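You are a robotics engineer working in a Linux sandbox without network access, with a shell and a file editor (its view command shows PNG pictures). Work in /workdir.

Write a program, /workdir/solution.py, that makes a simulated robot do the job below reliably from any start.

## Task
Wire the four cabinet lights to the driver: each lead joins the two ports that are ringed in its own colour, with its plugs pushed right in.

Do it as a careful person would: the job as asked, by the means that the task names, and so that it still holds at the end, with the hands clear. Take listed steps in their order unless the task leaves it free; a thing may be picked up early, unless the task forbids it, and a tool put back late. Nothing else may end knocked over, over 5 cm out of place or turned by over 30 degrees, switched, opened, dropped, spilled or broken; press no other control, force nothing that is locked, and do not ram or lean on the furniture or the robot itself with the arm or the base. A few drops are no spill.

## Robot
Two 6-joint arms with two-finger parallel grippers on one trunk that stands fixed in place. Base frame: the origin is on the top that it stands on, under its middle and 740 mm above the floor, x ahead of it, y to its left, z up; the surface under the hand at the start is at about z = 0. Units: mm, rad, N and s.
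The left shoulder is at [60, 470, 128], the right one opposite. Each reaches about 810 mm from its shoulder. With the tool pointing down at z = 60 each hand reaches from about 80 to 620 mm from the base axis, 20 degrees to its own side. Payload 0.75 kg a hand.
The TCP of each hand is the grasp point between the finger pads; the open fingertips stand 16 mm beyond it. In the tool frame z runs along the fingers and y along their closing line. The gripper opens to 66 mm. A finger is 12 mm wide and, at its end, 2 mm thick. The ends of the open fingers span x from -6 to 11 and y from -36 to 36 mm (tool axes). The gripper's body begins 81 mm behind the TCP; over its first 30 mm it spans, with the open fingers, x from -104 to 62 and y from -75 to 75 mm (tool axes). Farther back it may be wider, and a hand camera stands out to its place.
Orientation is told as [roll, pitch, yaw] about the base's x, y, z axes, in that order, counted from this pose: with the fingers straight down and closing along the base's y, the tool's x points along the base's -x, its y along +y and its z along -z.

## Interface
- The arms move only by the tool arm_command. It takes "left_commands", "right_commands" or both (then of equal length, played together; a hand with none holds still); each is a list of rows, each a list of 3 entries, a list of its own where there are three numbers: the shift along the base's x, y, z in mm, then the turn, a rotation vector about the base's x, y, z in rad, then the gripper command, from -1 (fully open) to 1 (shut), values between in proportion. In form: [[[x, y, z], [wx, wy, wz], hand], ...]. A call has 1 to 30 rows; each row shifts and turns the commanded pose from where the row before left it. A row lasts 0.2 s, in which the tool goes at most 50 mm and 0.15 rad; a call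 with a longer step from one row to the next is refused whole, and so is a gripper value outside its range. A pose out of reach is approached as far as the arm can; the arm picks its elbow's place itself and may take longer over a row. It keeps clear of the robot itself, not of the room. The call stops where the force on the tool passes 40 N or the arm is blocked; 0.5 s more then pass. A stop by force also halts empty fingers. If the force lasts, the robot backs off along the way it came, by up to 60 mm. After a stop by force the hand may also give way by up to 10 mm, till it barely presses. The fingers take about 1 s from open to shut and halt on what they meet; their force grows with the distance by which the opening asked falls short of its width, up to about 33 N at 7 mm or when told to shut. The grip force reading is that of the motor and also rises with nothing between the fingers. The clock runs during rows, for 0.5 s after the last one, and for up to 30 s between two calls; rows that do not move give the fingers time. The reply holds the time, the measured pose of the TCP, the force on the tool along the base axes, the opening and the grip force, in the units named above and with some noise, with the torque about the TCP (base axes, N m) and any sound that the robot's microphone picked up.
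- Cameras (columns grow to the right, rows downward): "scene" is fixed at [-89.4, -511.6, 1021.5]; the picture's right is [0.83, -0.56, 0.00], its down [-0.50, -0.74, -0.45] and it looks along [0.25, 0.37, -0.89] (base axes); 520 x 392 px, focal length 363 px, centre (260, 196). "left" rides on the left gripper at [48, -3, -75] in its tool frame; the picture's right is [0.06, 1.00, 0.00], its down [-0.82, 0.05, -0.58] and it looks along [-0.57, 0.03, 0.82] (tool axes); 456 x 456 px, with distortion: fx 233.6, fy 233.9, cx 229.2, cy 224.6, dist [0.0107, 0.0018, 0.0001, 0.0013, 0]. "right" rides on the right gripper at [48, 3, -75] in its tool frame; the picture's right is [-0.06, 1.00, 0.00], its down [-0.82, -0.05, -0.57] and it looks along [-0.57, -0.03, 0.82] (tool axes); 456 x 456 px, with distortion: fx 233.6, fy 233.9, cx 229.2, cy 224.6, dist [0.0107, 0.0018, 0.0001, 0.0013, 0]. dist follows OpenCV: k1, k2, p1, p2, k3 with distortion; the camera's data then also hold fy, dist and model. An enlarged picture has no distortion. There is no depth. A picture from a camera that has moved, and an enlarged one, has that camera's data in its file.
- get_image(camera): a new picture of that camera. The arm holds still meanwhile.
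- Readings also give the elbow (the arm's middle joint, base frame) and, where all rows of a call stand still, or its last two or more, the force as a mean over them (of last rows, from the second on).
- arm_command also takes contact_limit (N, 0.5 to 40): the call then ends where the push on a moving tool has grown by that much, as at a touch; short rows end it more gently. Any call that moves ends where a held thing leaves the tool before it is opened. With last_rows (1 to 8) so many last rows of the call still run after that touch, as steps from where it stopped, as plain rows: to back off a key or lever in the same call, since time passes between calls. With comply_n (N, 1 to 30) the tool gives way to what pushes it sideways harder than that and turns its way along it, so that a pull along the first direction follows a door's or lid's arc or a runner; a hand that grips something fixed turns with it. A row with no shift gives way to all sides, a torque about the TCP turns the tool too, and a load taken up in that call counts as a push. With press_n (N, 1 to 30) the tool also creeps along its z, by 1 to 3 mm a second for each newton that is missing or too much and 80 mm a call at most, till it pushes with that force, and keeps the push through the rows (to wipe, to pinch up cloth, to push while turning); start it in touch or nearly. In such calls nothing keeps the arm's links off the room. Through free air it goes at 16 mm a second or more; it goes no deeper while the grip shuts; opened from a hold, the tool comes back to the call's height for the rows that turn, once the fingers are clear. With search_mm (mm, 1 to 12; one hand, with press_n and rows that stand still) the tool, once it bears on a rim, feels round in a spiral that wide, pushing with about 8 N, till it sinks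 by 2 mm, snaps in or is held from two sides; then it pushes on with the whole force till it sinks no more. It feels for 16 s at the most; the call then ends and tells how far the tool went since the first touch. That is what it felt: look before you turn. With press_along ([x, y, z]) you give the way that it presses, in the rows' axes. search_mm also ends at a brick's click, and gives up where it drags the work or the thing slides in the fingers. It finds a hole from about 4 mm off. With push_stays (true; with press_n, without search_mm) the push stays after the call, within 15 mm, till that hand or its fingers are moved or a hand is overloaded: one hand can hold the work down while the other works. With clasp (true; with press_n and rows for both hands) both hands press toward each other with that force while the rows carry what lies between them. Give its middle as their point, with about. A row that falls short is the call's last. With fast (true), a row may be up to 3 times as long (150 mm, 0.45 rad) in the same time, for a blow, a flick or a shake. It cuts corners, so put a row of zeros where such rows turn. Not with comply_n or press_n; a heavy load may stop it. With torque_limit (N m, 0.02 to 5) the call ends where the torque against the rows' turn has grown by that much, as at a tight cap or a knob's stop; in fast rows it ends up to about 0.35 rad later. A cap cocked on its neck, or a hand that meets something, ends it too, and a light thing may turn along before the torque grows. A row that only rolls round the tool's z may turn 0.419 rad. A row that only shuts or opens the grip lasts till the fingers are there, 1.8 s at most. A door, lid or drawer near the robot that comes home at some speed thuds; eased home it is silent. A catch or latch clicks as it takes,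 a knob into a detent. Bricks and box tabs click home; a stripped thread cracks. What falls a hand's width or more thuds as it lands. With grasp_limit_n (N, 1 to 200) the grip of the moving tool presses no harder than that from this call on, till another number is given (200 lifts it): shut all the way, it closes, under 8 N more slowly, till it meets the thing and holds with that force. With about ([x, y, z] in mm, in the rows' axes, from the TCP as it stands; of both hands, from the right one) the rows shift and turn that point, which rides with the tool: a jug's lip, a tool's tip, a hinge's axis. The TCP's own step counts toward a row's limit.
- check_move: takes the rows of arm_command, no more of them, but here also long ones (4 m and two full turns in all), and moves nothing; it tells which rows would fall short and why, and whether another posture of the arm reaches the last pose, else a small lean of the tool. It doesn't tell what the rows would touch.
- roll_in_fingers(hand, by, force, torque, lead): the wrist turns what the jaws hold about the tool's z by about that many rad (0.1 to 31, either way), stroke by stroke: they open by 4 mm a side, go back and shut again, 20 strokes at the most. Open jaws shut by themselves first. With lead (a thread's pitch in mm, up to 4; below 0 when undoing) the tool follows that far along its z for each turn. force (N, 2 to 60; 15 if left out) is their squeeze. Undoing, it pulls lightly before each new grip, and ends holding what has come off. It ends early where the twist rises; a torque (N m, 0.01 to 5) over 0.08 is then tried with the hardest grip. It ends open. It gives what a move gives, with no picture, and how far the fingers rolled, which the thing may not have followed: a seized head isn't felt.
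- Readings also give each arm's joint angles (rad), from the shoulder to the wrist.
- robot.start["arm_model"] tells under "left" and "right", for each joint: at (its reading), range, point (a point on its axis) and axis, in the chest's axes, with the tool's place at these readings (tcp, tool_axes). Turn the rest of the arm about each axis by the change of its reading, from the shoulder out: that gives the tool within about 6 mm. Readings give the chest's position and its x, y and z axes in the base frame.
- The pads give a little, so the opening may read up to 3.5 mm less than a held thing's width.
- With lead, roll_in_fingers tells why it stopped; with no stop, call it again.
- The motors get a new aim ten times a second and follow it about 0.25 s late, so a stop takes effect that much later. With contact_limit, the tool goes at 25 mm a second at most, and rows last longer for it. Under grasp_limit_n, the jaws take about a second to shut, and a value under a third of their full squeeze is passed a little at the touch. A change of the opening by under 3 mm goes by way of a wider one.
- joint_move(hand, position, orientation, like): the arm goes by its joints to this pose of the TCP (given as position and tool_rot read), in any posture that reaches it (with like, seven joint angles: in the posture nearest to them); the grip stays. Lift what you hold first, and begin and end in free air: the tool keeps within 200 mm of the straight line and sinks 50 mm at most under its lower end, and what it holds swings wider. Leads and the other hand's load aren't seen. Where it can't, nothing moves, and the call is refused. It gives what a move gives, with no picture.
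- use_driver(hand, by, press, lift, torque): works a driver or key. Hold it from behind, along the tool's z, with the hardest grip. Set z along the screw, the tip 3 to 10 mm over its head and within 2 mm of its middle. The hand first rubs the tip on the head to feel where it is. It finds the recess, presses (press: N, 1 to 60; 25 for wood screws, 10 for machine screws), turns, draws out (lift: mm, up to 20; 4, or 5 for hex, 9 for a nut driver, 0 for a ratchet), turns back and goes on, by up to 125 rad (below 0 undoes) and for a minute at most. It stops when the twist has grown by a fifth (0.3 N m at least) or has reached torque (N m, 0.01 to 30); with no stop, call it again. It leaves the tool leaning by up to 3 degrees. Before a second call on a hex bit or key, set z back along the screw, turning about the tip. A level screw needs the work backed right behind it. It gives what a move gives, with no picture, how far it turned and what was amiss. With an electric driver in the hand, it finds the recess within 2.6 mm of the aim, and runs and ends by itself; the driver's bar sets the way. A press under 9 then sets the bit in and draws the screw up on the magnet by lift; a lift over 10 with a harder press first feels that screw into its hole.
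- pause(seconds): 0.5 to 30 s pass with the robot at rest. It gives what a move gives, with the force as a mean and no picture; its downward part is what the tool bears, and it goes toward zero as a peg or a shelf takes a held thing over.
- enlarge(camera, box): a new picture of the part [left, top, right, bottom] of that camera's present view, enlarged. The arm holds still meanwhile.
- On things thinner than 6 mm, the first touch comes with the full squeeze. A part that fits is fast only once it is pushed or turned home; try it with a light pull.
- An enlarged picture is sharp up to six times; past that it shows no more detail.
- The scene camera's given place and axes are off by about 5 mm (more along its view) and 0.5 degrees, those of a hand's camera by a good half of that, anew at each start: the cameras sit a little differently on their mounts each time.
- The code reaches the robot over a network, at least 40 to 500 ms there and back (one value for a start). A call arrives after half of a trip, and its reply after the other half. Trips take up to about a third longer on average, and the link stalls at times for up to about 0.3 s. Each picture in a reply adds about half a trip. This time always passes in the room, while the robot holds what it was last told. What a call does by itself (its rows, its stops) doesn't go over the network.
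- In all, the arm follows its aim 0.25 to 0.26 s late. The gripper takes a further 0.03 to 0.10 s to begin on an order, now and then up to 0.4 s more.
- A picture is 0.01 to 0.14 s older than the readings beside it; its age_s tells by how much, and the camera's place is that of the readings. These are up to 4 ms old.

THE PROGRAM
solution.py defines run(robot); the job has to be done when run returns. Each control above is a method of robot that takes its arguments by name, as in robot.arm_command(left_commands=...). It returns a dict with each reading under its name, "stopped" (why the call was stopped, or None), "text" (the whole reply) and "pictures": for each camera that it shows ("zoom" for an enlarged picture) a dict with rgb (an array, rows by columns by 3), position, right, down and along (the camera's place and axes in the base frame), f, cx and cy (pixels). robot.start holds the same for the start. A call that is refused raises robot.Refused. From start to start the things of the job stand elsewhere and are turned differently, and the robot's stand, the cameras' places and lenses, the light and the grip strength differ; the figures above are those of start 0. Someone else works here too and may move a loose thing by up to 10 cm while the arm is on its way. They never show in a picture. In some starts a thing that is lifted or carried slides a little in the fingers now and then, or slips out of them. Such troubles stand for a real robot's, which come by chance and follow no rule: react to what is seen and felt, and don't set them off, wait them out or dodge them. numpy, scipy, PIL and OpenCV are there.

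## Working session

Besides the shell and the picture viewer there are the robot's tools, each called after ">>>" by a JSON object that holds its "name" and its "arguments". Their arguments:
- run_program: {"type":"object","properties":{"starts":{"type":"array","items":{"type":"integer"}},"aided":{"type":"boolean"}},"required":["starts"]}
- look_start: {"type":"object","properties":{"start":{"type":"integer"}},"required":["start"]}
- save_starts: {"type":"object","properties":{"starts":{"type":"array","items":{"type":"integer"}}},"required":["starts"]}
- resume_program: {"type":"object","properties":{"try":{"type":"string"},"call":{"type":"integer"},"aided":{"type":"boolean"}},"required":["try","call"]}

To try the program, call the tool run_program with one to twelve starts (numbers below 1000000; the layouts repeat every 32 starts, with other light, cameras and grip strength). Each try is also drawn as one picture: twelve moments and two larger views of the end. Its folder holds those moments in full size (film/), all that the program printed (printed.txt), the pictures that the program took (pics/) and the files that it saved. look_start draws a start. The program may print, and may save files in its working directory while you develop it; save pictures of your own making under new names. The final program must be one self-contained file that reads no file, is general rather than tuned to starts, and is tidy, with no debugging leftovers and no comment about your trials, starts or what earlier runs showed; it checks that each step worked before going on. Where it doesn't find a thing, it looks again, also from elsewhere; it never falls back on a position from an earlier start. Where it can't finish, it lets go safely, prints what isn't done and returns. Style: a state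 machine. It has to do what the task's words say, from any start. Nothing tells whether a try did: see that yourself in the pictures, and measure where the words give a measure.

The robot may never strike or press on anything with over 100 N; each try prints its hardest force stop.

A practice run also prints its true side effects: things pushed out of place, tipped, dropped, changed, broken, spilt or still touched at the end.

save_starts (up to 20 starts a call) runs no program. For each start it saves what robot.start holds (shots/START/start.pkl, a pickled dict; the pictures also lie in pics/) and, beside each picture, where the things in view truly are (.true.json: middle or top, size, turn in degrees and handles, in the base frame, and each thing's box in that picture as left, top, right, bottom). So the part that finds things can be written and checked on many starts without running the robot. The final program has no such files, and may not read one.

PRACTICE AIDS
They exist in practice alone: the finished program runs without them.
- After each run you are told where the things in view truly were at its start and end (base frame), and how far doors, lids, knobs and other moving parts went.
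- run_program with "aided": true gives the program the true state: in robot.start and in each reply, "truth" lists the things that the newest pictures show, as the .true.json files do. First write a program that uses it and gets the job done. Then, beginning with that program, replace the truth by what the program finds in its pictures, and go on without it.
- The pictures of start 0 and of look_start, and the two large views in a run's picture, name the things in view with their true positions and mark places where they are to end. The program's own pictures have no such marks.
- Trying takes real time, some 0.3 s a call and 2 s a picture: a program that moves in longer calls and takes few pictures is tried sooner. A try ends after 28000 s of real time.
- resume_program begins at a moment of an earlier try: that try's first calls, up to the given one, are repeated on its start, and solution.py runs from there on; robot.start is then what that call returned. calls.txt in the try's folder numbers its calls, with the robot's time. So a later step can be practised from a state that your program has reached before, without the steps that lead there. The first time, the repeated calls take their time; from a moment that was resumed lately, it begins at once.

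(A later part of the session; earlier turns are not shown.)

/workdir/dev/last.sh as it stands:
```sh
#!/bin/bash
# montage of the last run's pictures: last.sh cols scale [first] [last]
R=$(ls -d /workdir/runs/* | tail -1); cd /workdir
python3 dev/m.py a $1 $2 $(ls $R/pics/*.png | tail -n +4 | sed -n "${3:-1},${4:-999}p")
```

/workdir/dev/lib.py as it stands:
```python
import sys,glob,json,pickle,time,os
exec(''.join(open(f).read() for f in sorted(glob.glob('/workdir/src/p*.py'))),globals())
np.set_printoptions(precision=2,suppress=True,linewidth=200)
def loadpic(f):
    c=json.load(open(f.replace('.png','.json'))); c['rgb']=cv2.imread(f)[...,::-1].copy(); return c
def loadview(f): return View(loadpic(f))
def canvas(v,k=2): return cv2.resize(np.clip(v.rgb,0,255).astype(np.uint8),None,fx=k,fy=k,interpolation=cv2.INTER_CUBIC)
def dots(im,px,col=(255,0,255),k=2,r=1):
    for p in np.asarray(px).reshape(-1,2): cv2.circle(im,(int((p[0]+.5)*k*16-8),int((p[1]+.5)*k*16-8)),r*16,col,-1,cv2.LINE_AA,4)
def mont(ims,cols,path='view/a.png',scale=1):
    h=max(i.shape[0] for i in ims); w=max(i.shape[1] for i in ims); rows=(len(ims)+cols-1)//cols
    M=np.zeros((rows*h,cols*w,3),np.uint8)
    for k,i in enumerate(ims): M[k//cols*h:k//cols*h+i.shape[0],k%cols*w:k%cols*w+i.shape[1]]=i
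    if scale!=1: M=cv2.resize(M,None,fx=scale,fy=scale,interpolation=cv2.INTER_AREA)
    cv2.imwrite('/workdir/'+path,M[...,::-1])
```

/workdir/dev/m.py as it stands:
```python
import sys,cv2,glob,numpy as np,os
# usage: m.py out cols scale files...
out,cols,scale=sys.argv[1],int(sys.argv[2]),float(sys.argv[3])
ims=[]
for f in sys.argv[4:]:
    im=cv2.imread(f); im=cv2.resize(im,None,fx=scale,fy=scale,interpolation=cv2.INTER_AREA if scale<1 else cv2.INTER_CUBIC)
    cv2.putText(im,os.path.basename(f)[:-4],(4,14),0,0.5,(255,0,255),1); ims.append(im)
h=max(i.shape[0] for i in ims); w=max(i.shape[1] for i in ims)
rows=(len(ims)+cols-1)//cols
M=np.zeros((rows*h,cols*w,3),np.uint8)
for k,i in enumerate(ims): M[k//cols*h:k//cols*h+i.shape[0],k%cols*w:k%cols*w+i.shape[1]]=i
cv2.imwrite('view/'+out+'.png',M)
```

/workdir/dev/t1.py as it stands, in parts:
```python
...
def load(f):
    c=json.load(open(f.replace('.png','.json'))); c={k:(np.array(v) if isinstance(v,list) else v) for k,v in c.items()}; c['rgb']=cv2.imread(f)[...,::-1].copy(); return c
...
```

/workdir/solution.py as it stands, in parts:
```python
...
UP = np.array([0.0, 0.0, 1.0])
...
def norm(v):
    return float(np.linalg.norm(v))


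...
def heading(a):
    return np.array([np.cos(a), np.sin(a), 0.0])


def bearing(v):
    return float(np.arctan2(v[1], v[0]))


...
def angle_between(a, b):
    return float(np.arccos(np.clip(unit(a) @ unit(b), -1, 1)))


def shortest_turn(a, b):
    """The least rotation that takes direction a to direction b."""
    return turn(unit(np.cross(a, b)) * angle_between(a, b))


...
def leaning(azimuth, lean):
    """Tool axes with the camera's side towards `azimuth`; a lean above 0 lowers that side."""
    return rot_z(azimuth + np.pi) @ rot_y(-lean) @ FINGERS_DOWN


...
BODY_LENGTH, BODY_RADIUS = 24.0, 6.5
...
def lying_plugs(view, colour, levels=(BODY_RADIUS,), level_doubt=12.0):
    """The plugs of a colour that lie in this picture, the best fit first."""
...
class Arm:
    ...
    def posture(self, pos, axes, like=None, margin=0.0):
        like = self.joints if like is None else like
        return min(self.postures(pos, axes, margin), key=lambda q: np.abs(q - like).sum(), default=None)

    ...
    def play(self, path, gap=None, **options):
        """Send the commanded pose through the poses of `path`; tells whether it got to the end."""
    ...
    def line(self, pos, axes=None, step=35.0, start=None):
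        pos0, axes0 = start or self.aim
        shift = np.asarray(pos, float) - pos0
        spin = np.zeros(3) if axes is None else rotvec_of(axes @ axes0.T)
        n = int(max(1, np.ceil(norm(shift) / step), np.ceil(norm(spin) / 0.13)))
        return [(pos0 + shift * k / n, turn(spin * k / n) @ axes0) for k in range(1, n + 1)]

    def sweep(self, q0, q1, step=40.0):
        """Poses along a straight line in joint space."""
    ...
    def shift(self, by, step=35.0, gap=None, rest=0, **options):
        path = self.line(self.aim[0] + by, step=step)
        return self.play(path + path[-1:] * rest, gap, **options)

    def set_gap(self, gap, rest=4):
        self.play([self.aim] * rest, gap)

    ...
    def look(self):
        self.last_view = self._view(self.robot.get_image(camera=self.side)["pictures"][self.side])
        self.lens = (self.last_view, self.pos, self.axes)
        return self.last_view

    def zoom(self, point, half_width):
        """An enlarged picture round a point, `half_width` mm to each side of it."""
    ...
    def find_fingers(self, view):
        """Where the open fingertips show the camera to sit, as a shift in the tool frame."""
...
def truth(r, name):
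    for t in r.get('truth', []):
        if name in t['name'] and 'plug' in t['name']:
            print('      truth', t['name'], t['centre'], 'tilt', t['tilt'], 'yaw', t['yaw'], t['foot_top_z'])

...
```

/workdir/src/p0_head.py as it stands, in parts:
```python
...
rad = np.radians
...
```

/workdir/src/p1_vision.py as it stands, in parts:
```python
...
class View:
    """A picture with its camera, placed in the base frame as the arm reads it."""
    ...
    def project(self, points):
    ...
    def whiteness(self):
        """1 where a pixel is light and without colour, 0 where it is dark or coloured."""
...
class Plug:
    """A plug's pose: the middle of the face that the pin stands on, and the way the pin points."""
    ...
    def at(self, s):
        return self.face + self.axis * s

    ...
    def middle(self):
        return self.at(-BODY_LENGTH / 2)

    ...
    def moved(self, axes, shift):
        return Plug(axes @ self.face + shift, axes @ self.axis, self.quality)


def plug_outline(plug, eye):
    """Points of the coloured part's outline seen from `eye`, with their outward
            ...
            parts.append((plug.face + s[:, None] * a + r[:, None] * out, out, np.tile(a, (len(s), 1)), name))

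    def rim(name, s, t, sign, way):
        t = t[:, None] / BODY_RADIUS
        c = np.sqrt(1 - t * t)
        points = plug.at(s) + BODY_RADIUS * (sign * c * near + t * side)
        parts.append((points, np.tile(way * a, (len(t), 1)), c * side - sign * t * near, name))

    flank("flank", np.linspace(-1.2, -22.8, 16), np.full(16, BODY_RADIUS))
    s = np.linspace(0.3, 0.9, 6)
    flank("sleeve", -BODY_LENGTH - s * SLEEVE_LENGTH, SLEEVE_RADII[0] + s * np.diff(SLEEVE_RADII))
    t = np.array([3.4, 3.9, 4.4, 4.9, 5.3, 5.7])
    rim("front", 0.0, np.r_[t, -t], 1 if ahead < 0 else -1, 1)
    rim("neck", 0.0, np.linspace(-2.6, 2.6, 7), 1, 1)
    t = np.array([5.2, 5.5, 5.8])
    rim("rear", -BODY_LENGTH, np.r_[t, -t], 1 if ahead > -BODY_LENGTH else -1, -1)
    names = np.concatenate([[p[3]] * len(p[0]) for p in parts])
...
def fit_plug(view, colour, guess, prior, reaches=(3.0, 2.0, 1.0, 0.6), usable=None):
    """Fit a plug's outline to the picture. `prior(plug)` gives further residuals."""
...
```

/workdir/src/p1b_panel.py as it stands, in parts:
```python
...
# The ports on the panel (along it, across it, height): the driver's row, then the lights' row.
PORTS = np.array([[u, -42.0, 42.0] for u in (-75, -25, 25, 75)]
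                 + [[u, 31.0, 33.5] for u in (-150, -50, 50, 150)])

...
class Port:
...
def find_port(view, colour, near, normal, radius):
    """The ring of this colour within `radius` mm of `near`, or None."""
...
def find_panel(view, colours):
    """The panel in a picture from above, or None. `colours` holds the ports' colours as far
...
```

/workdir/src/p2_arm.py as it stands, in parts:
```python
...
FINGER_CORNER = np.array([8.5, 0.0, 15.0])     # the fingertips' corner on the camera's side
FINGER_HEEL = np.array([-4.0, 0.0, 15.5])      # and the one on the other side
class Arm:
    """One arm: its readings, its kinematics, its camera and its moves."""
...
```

View /workdir/view/a.png

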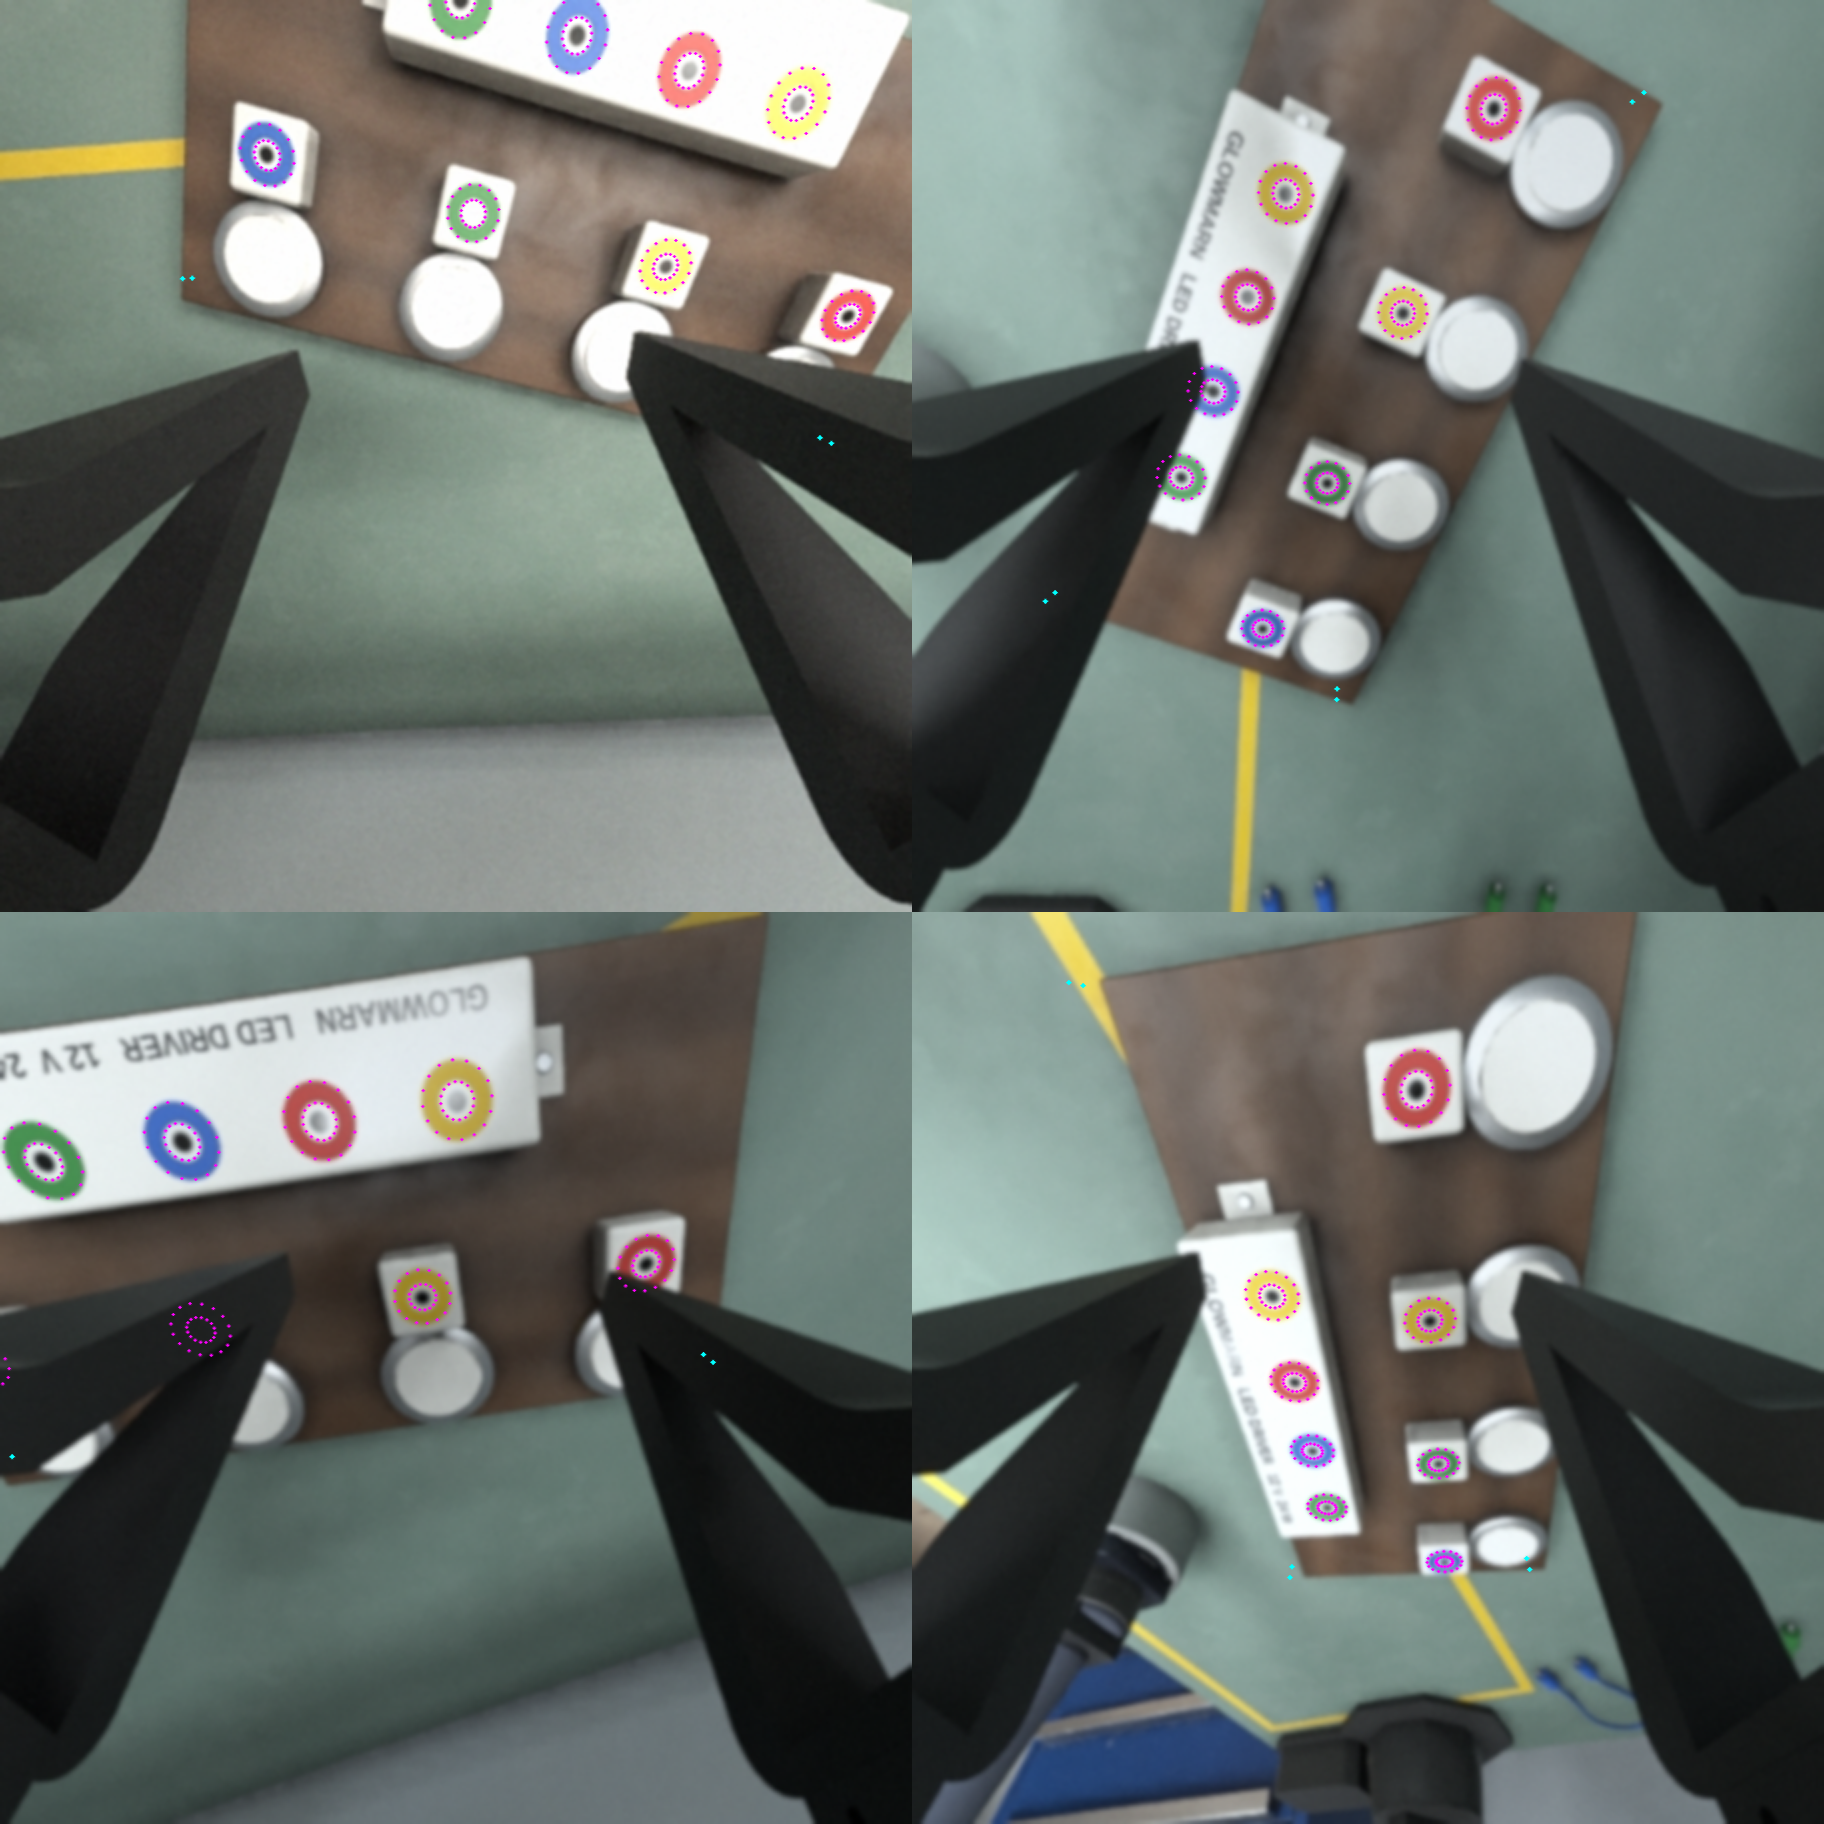

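```bash
cd /workdir; sed -i 's/\[\[u, -42.0, 42.0\]/[[u, -50.0, 42.0]/; s/\[\[u, 31.0, 33.5\]/[[u, 23.0, 33.5]/' src/p1b_panel.py
sed -i 's/np.linspace(-1.2, -22.8, 16), np.full(16, BODY_RADIUS)/np.linspace(-1, -23, 23), np.full(23, BODY_RADIUS)/' src/p1_vision.py
cat >> src/p2_arm.py <<'EOF'
    def held_plug(self, view, colour, guess):
        """The plug between the fingers, in the tool frame, starting from `guess` in that frame."""
        def usable(points, pixels, names):
            local = (points - self.pos) @ self.axes
            beyond_tips = (local - FINGER_CORNER) @ guess.axis > 0.6
            behind = (local - FINGER_HEEL) @ [0.96, 0, -0.29] < -1.0
            return (names != "flank") | beyond_tips | behind

        def prior(plug):
            local = self.in_tool(plug)
            return [local.middle[1] / 0.7, local.axis[1] / 0.015, np.cross(local.axis, guess.axis)[1] / 0.12]

        best = None
        for slide, reach in ((0, 2.0), (4, 3.0), (-4, 3.0), (8, 3.0), (-8, 3.0)):
            start = self.in_base(Plug(guess.at(slide), guess.axis))
            plug = fit_plug(view, colour, start, prior, (reach, 1.5, 0.8, 0.4), usable)
            if best is None or plug.quality > best.quality:
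                best = plug
            if best.quality > 0.8:
                break
        return self.in_tool(best)

    def in_tool(self, plug):
        return plug.moved(self.axes.T, -self.axes.T @ self.pos)

    def in_base(self, plug):
        return plug.moved(self.axes, self.pos)

EOF
cat >> dev/lib.py <<'EOF'
class Fake:
    def __init__(s,start): s.start=start
def fake_arm(side,view,start=0,shift=np.zeros(3)):
    """arm whose tool pose is derived from a view's camera pose"""
    d=pickle.load(open(f'/workdir/shots/{start%32}/start.pkl','rb')); a=Arm(Fake(d),side); v0=View(d['pictures'][side])
    Rct=a.axes.T@v0.axes; c=a.axes.T@(v0.pos-a.pos)
    a.axes=view.axes@Rct.T; a.pos=view.pos-a.axes@c; view.pos=view.pos+a.axes@shift; return a
EOF
cat > dev/t7.py <<'EOF'
import sys; sys.path.insert(0,'dev')
from lib import *
ims=[]
for k in('015','020','024','028'):
    v=loadview(f'runs/008_start0/pics/{k}_zoom.png'); a=fake_arm('left',v,0,np.array([-1.48,2.11,-0.4]))
    g=Plug([10.6,0,18.7],[np.cos(rad(38)),0,np.sin(rad(38))]); t=time.time()
    p=a.held_plug(v,'red',g); print(p.face,p.axis,np.degrees(np.arctan2(p.axis[2],p.axis[0])),p.quality,time.time()-t)
    im=canvas(v); w=a.in_base(p); dots(im,v.project(plug_outline(w,v.pos)[0]),r=2); dots(im,v.project(w.tip),(0,255,255),r=2); ims.append(im[:,200:700])
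mont(ims,4)
EOF
python3 dev/t7.py
```

```text
[ 8.94 -0.58 16.18] [0.8  0.01 0.61] 37.26383762917967 0.9459459459459459 0.10907173156738281
[ 8.72 -0.71 16.78] [0.8 0.  0.6] 36.59888707936684 1.0 0.18133878707885742
[ 9.02 -0.87 16.52] [ 0.81 -0.    0.59] 36.354239069927544 1.0 0.13565945625305176
[ 9.06 -0.69 16.43] [0.81 0.   0.58] 35.666614214046206 0.9714285714285714 0.1282634735107422
```

View /workdir/view/a.png

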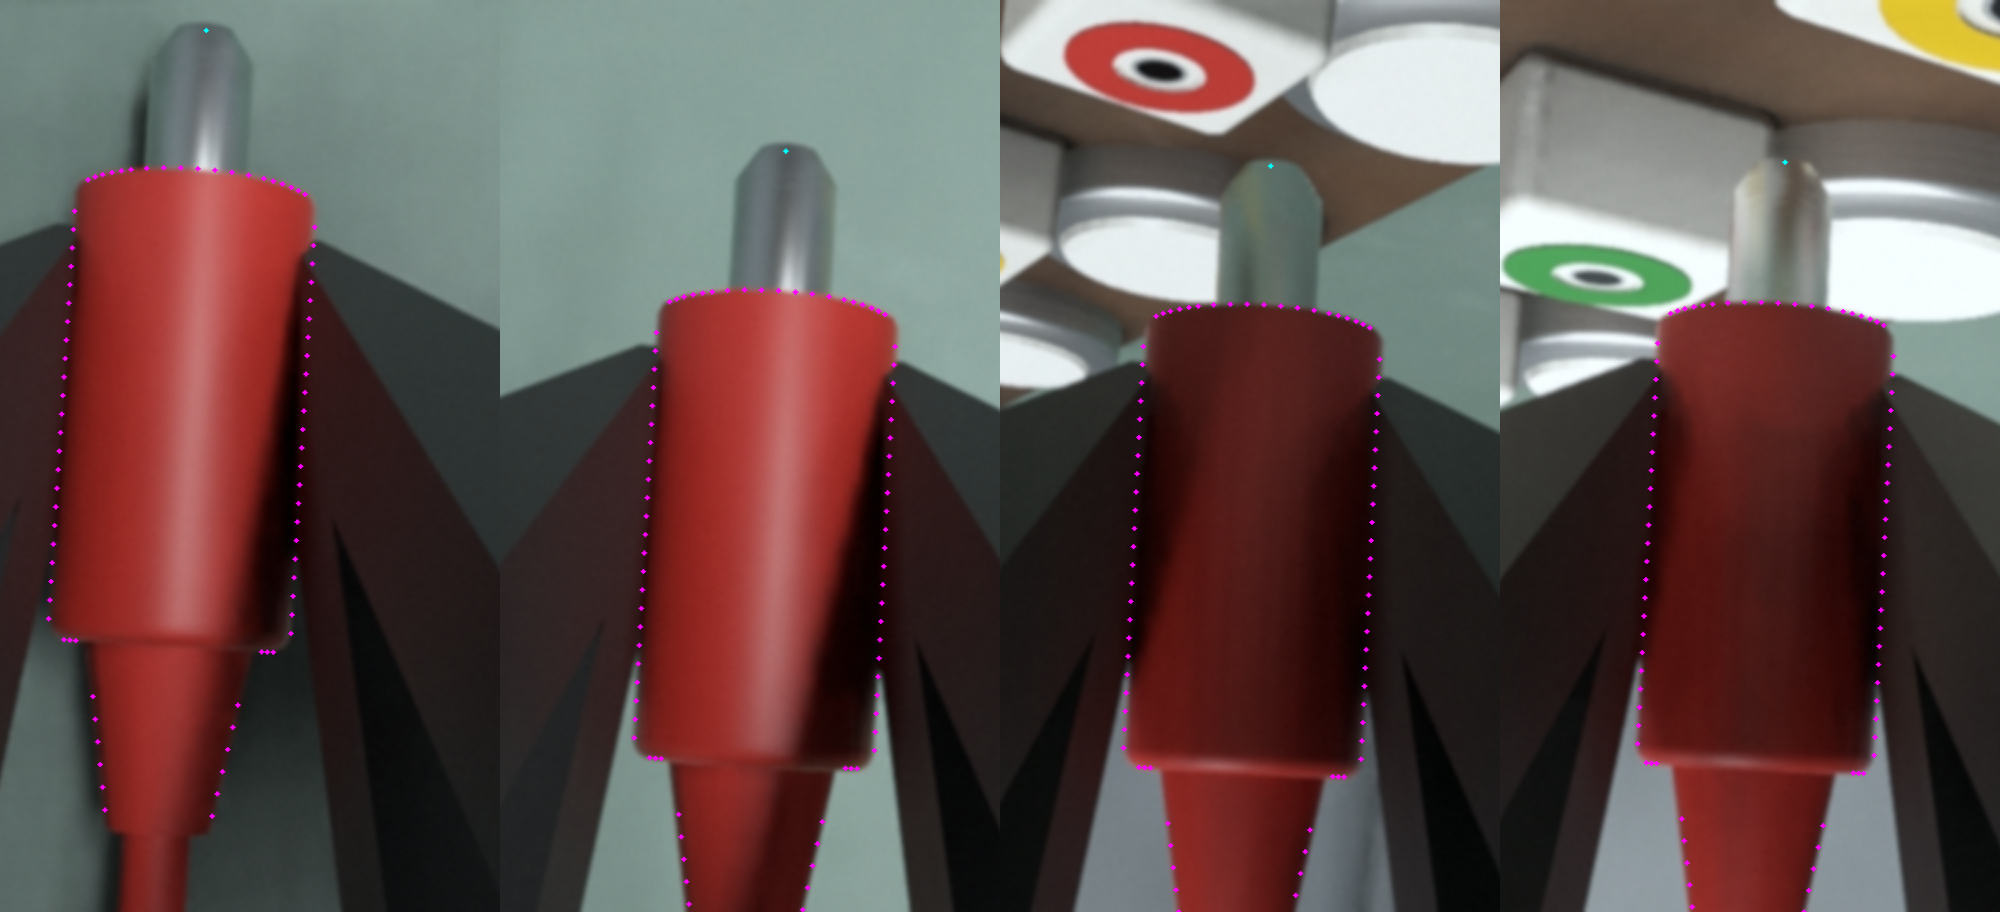

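```bash
cd /workdir; cat > dev/ecommon.py <<'EOF'

def jgo(arm, pos, axes, gap=None):
    q0 = arm.posture(*arm.aim); q1 = arm.posture(np.array(pos, float), axes, q0)
    return arm.play(arm.sweep(q0, q1), gap)

def grasp_pose(plug, lean, lead=4.5):
    axes = leaning(bearing(plug.axis), -lean)
    d = heading(bearing(plug.axis))
    pos = plug.face - d * lead - d * (d @ (axes @ FINGER_CORNER))
    pos[2] = plug.middle[2] - BODY_RADIUS - (axes @ FINGER_HEEL)[2]
    return pos, axes

def to(arm, pos, axes, **kw):
    return arm.play(arm.line(pos + (arm.aim[0] - arm.pos), axes @ arm.axes.T @ arm.aim[1], kw.pop('step', 35)), **kw)

def survey(arm):
    for p, az in (([230, 60, 230], 100), ([240, 90, 200], 130)):
        jgo(arm, np.array(p) * [1, -arm.sign, 1], leaning(rad(-az * arm.sign), rad(-15)))
        panel = find_panel(arm.look(), [None] * 8)
        if panel: print(panel.origin, panel.colours); return panel

def pick(arm, col, plug, lean=rad(38)):
    for up in (60, 22):
        pos, axes = grasp_pose(plug, lean)
        if up == 60: jgo(arm, pos + UP * up, axes, gap=28)
        else: to(arm, pos + UP * up, axes)
        v = arm.zoom(plug.middle, 40)
        plug = min(lying_plugs(v, col), key=lambda p: norm(p.face - plug.face)); print('plug', plug.face, plug.axis, plug.quality)
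    pos, axes = grasp_pose(plug, lean)
    to(arm, pos - UP * 1.5, axes, step=6)
    arm.set_gap(0, 6); arm.shift(UP * 30, step=10); arm.shift(UP * 70)
    held = Plug([10, 0, 18], [np.cos(lean), 0, np.sin(lean)])
    held = arm.held_plug(arm.zoom(arm.in_base(held).at(-10), 27), col, held); print('held', held.face, held.axis, held.quality)
    return held

def over(held, port_c, normal, az, height):
    axes = leaning(az, rad(52)); axes = shortest_turn(axes @ held.axis, -normal) @ axes
    return port_c + normal * height - axes @ held.tip, axes

def measure(arm, col, held, port, radius, half):
    w = arm.in_base(held)
    v = arm.zoom((w.tail + port.centre - port.normal * 8) / 2, half)
    held = arm.held_plug(v, col, held); port = find_port(v, col, port.centre, port.normal, radius); w = arm.in_base(held)
    d = w.tip - port.centre; hgt = d @ port.normal
    print('  held', held.face, held.axis, '%.2f' % held.quality, 'port', port.centre, port.normal, '%.2f' % port.quality, 'OFF', d - hgt * port.normal, 'h %.2f' % hgt, 'tilt %.1f' % np.degrees(angle_between(w.axis, -port.normal)))
    return held, port, d - hgt * port.normal, hgt

def hover(arm, col, held, panel, index, az, err=np.zeros(3)):
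    port = Port(panel.port(index), panel.axes[:, 2], 0)
    jgo(arm, *over(held, port.centre, port.normal, az, 70))
    arm.play(arm.line(*over(held, port.centre, port.normal, az, 32)))
    held, port, off, h = measure(arm, col, held, port, 24, 55)
    to(arm, *over(held, port.centre + err, port.normal, az, 12), step=10)
    for k in range(4):
        held, port, off, h = measure(arm, col, held, port, 6, 38)
        if norm(off - err) < 0.8 and h < 7: break
        pos, axes = over(held, port.centre + err, port.normal, az, 4)
        goal = pos + arm.aim[0] - arm.pos; gax = axes @ arm.axes.T @ arm.aim[1]
        arm.play(arm.line(goal + UP * 18, gax, 18) + arm.line(goal, gax, 6, start=(goal + UP * 18, gax)))
    return held, port
EOF
cat > dev/e2.py <<'EOF'

def run(robot):
    arm = Arm(robot, 'left'); other = Arm(robot, 'right'); col = 'red'
    jgo(other, [350, -300, 200], leaning(np.pi, 0))
    panel = survey(arm)
    jgo(arm, [360, 450, 200], leaning(rad(-90), rad(-38)))
    v = arm.look(); s = arm.find_fingers(v); print('shift', s); arm.camera_shift = s
    v = arm.zoom(np.array([380, 450, 0.]), 140)
    held = pick(arm, col, lying_plugs(v, col)[0])
    held, port = hover(arm, col, held, panel, 1, rad(95))
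    for k in range(9):
        arm.shift(-port.normal * 3, step=1.5, rest=2)
        if k % 2 == 0: measure(arm, col, held, port, 6, 35)
    truth(arm.reply, col)
    arm.set_gap(24, 5); arm.zoom(port.centre + UP * 15, 35)
    arm.shift(UP * 8, step=4); arm.shift(-arm.axes[:, 2] * 60 + UP * 20); arm.zoom(port.centre + UP * 15, 35); truth(arm.reply, col)
    arm.shift(UP * 100); arm.look()
EOF
cat src/p*.py dev/ecommon.py dev/e2.py > solution.py
```

```text
(no output)
```

>>> {"name": "run_program", "arguments": {"starts": [0], "aided": true}}

```text
start 0: the program crashed; ended at 32 s after 18 calls; force stops 0; side effects: wi red lead b is still touched; picture: runs/009_start0/film.png
truly, at the start (base frame, mm): red light lead middle [321.0, 550.0, 3.0]; red barrel plug middle [315.0, 446.0, 7.0], turned -53.0 degrees; red barrel plug middle [356.0, 454.0, 7.0], turned -165.0 degrees; yellow light lead middle [242.0, 593.0, 3.0]; yellow barrel plug middle [217.0, 475.0, 6.0], turned -10.0 degrees; yellow barrel plug middle [278.0, 514.0, 6.0], turned 179.0 degrees; green light lead middle [437.0, -457.0, 3.0]; green barrel plug middle [416.0, -356.0, 7.0], turned -170.0 degrees; green barrel plug middle [458.0, -356.0, 7.0], turned -27.0 degrees; blue light lead middle [285.0, -461.0, 3.0]; blue barrel plug middle [239.0, -369.0, 7.0], turned -29.0 degrees; blue barrel plug middle [279.0, -358.0, 7.0], turned 3.0 degrees; cabinet light panel middle [251.0, 49.0, 21.0], turned -108.0 degrees
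truly, at the end (base frame, mm): red light lead middle [279.0, 142.0, 86.0]; red barrel plug middle [294.0, 279.0, 9.0], turned -153.0 degrees; red barrel plug middle [194.0, 85.0, 100.0], turned -87.0 degrees; yellow light lead middle [242.0, 593.0, 3.0]; yellow barrel plug middle [278.0, 514.0, 6.0], turned 179.0 degrees; green light lead middle [437.0, -457.0, 3.0]; green barrel plug middle [416.0, -356.0, 7.0], turned -170.0 degrees; green barrel plug middle [458.0, -356.0, 7.0], turned -27.0 degrees; blue light lead middle [285.0, -461.0, 3.0]; blue barrel plug middle [279.0, -358.0, 7.0], turned 3.0 degrees; cabinet light panel middle [251.0, 49.0, 21.0], turned -108.0 degrees
   r t2 p [ 352.1 -300.2  204.3] lag [ 2.1 -0.2  4.3] F [7.6 5.1 2.7] gap 66.1 0.0 q [ 0.52 -0.07  1.73  0.01  1.48  0.53]   
   l t5 p [230.   59.2 228.5] lag [ 0.  -0.8 -1.5] F [-5.8 14.4 -7.1] gap 66.1 0.0 q [ 1.19  0.53  0.82 -0.04  2.05 -0.21]   
[233.23  42.75   1.9 ] ['yellow', 'red', 'blue', 'green', 'red', 'yellow', 'green', 'blue']
   l t11 p [360.8 450.  201.1] lag [0.8 0.  1.1] F [7.1 2.1 0.7] gap 66.1 0.0 q [-0.32 -0.1   1.92  0.61  1.58  1.17]   
shift [-1.5   1.83  0.02]
   l t14 p [366.8 454.2  77.2] lag [ 0.95 -0.5   5.69] F [ 1.  -0.4  3.7] gap 28.1 0.1 q [-0.34  0.04  2.21  0.72  1.13  1.01]   
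plug [364.96 442.89   8.89] [ 0.19 -0.98  0.01] 0.9759036144578314
   l t16 p [361.  462.9  40.1] lag [ 0.95 -0.53  6.86] F [ 1.5 -0.9  3.6] gap 28.1 0.0 q [-0.39  0.12  2.28  0.77  1.04  0.87]   
plug [363.93 444.76   7.53] [ 0.2  -0.98 -0.02] 1.0
   l t18 p [357.6 464.3  16.8] lag [-1.29 -1.01  9.19] F [ 0.2 -0.1  8.5] gap 27.7 0.1 q [-0.4   0.18  2.31  0.82  0.99  0.79]   
   l t21 p [359.5 465.7  16.5] lag [0.61 0.39 8.89] F [ 1.  -1.5  6.8] gap 11.3 32.5 q [-0.41  0.18  2.31  0.83  0.98  0.78]   
   l t22 p [352.4 463.4  35.8] lag [-6.49 -1.91 -1.81] F [ 0.5 -0.5 -6.8] gap 11.3 33.0 q [-0.41  0.12  2.3   0.78  1.04  0.86]   
   l t24 p [354.2 464.2 105.5] lag [-4.69 -1.11 -2.11] F [ 0.4  0.2 -5.1] gap 11.3 33.2 q [-0.41 -0.04  2.21  0.7   1.24  1.05]   
held [10.26 -0.03 18.37] [ 0.79 -0.01  0.62] 0.8536585365853658
   l t30 p [200.4  95.3 140.5] lag [ 1.12  0.59 -2.51] F [ 5.4 -4.7 -3.1] gap 11.3 33.3 q [ 1.02 -0.17  2.35  1.34  0.41 -1.58]   
   l t31 p [200.1  95.8 110.3] lag [2.19 1.91 5.26] F [1.7 0.2 3.2] gap 11.3 33.2 q [ 1.02 -0.1   2.41  1.68  0.4  -1.96]   
Traceback (most recent call last):
  File "solution.py", line 821, in run
    held, port = hover(arm, col, held, panel, 1, rad(95))
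                 ~~~~~^^^^^^^^^^^^^^^^^^^^^^^^^^^^^^^^^^^
  File "solution.py", line 803, in hover
    held, port, off, h = measure(arm, col, held, port, 24, 55)
                         ~~~~~~~^^^^^^^^^^^^^^^^^^^^^^^^^^^^^^
  File "solution.py", line 795, in measure
    d = w.tip - port.centre; hgt = d @ port.normal
                ^^^^^^^^^^^
AttributeError: 'NoneType' object has no attribute 'centre'
```

```bash
cd /workdir; R=$(ls -d runs/* | tail -1); grep -v '^   l' $R/printed.txt | head -30; dev/last.sh 5 0.8 7
```

```text
   r t2 p [ 352.1 -300.2  204.3] lag [ 2.1 -0.2  4.3] F [7.6 5.1 2.7] gap 66.1 0.0 q [ 0.52 -0.07  1.73  0.01  1.48  0.53]   
[233.23  42.75   1.9 ] ['yellow', 'red', 'blue', 'green', 'red', 'yellow', 'green', 'blue']
shift [-1.5   1.83  0.02]
plug [364.96 442.89   8.89] [ 0.19 -0.98  0.01] 0.9759036144578314
plug [363.93 444.76   7.53] [ 0.2  -0.98 -0.02] 1.0
held [10.26 -0.03 18.37] [ 0.79 -0.01  0.62] 0.8536585365853658
Traceback (most recent call last):
  File "solution.py", line 821, in run
    held, port = hover(arm, col, held, panel, 1, rad(95))
                 ~~~~~^^^^^^^^^^^^^^^^^^^^^^^^^^^^^^^^^^^
  File "solution.py", line 803, in hover
    held, port, off, h = measure(arm, col, held, port, 24, 55)
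                         ~~~~~~~^^^^^^^^^^^^^^^^^^^^^^^^^^^^^^
  File "solution.py", line 795, in measure
    d = w.tip - port.centre; hgt = d @ port.normal
                ^^^^^^^^^^^
AttributeError: 'NoneType' object has no attribute 'centre'
```

View /workdir/view/a.png

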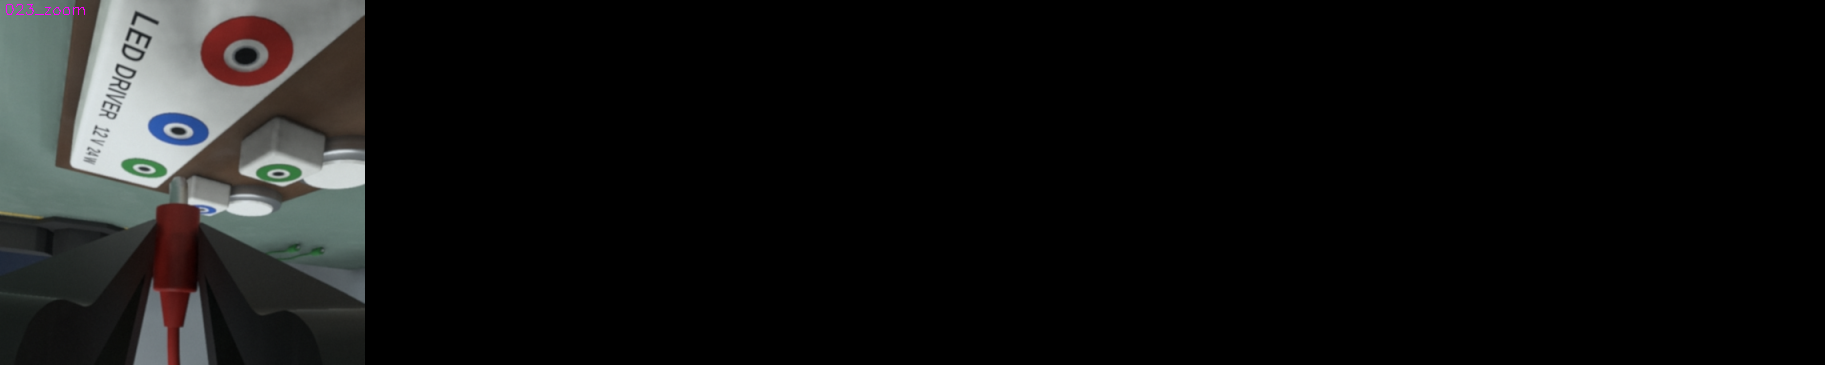

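```bash
cd /workdir; cat > dev/t8.py <<'EOF'
import sys; sys.path.insert(0,'dev')
from lib import *
v=loadview('runs/009_start0/pics/023_zoom.png'); a=fake_arm('left',v,0,np.array([-1.48,2.11,-0.4]))
near=a.pos+a.axes@[17.7,0,24.2]-UP*37; print(near,v.project(near))
for r in(24,30,40):
    t=time.time(); p=find_port(v,'red',near,UP,r); print(r,time.time()-t,p and (p.centre,p.normal,p.quality))
print(v.rgb[60,330],v.rgb[20,300],v.rgb[130,300],v.whiteness()[130,300])
EOF
python3 dev/t8.py
```

```text
[200.44  86.12  43.73] [242.59  68.07]
24 0.187913179397583 (array([213.83,  95.47,  48.51]), array([-0.02,  0.01,  1.  ]), np.float64(0.9444444444444444))
30 0.20622682571411133 (array([213.83,  95.47,  48.51]), array([-0.02,  0.01,  1.  ]), np.float64(0.9444444444444444))
40 0.2624781131744385 (array([213.69,  96.04,  48.95]), array([-0.02,  0.01,  1.  ]), np.float64(0.9259259259259259))
[124.31 121.65 119.82] [123.76 105.36 104.14] [158.18 162.9  160.7 ] 1.0
```

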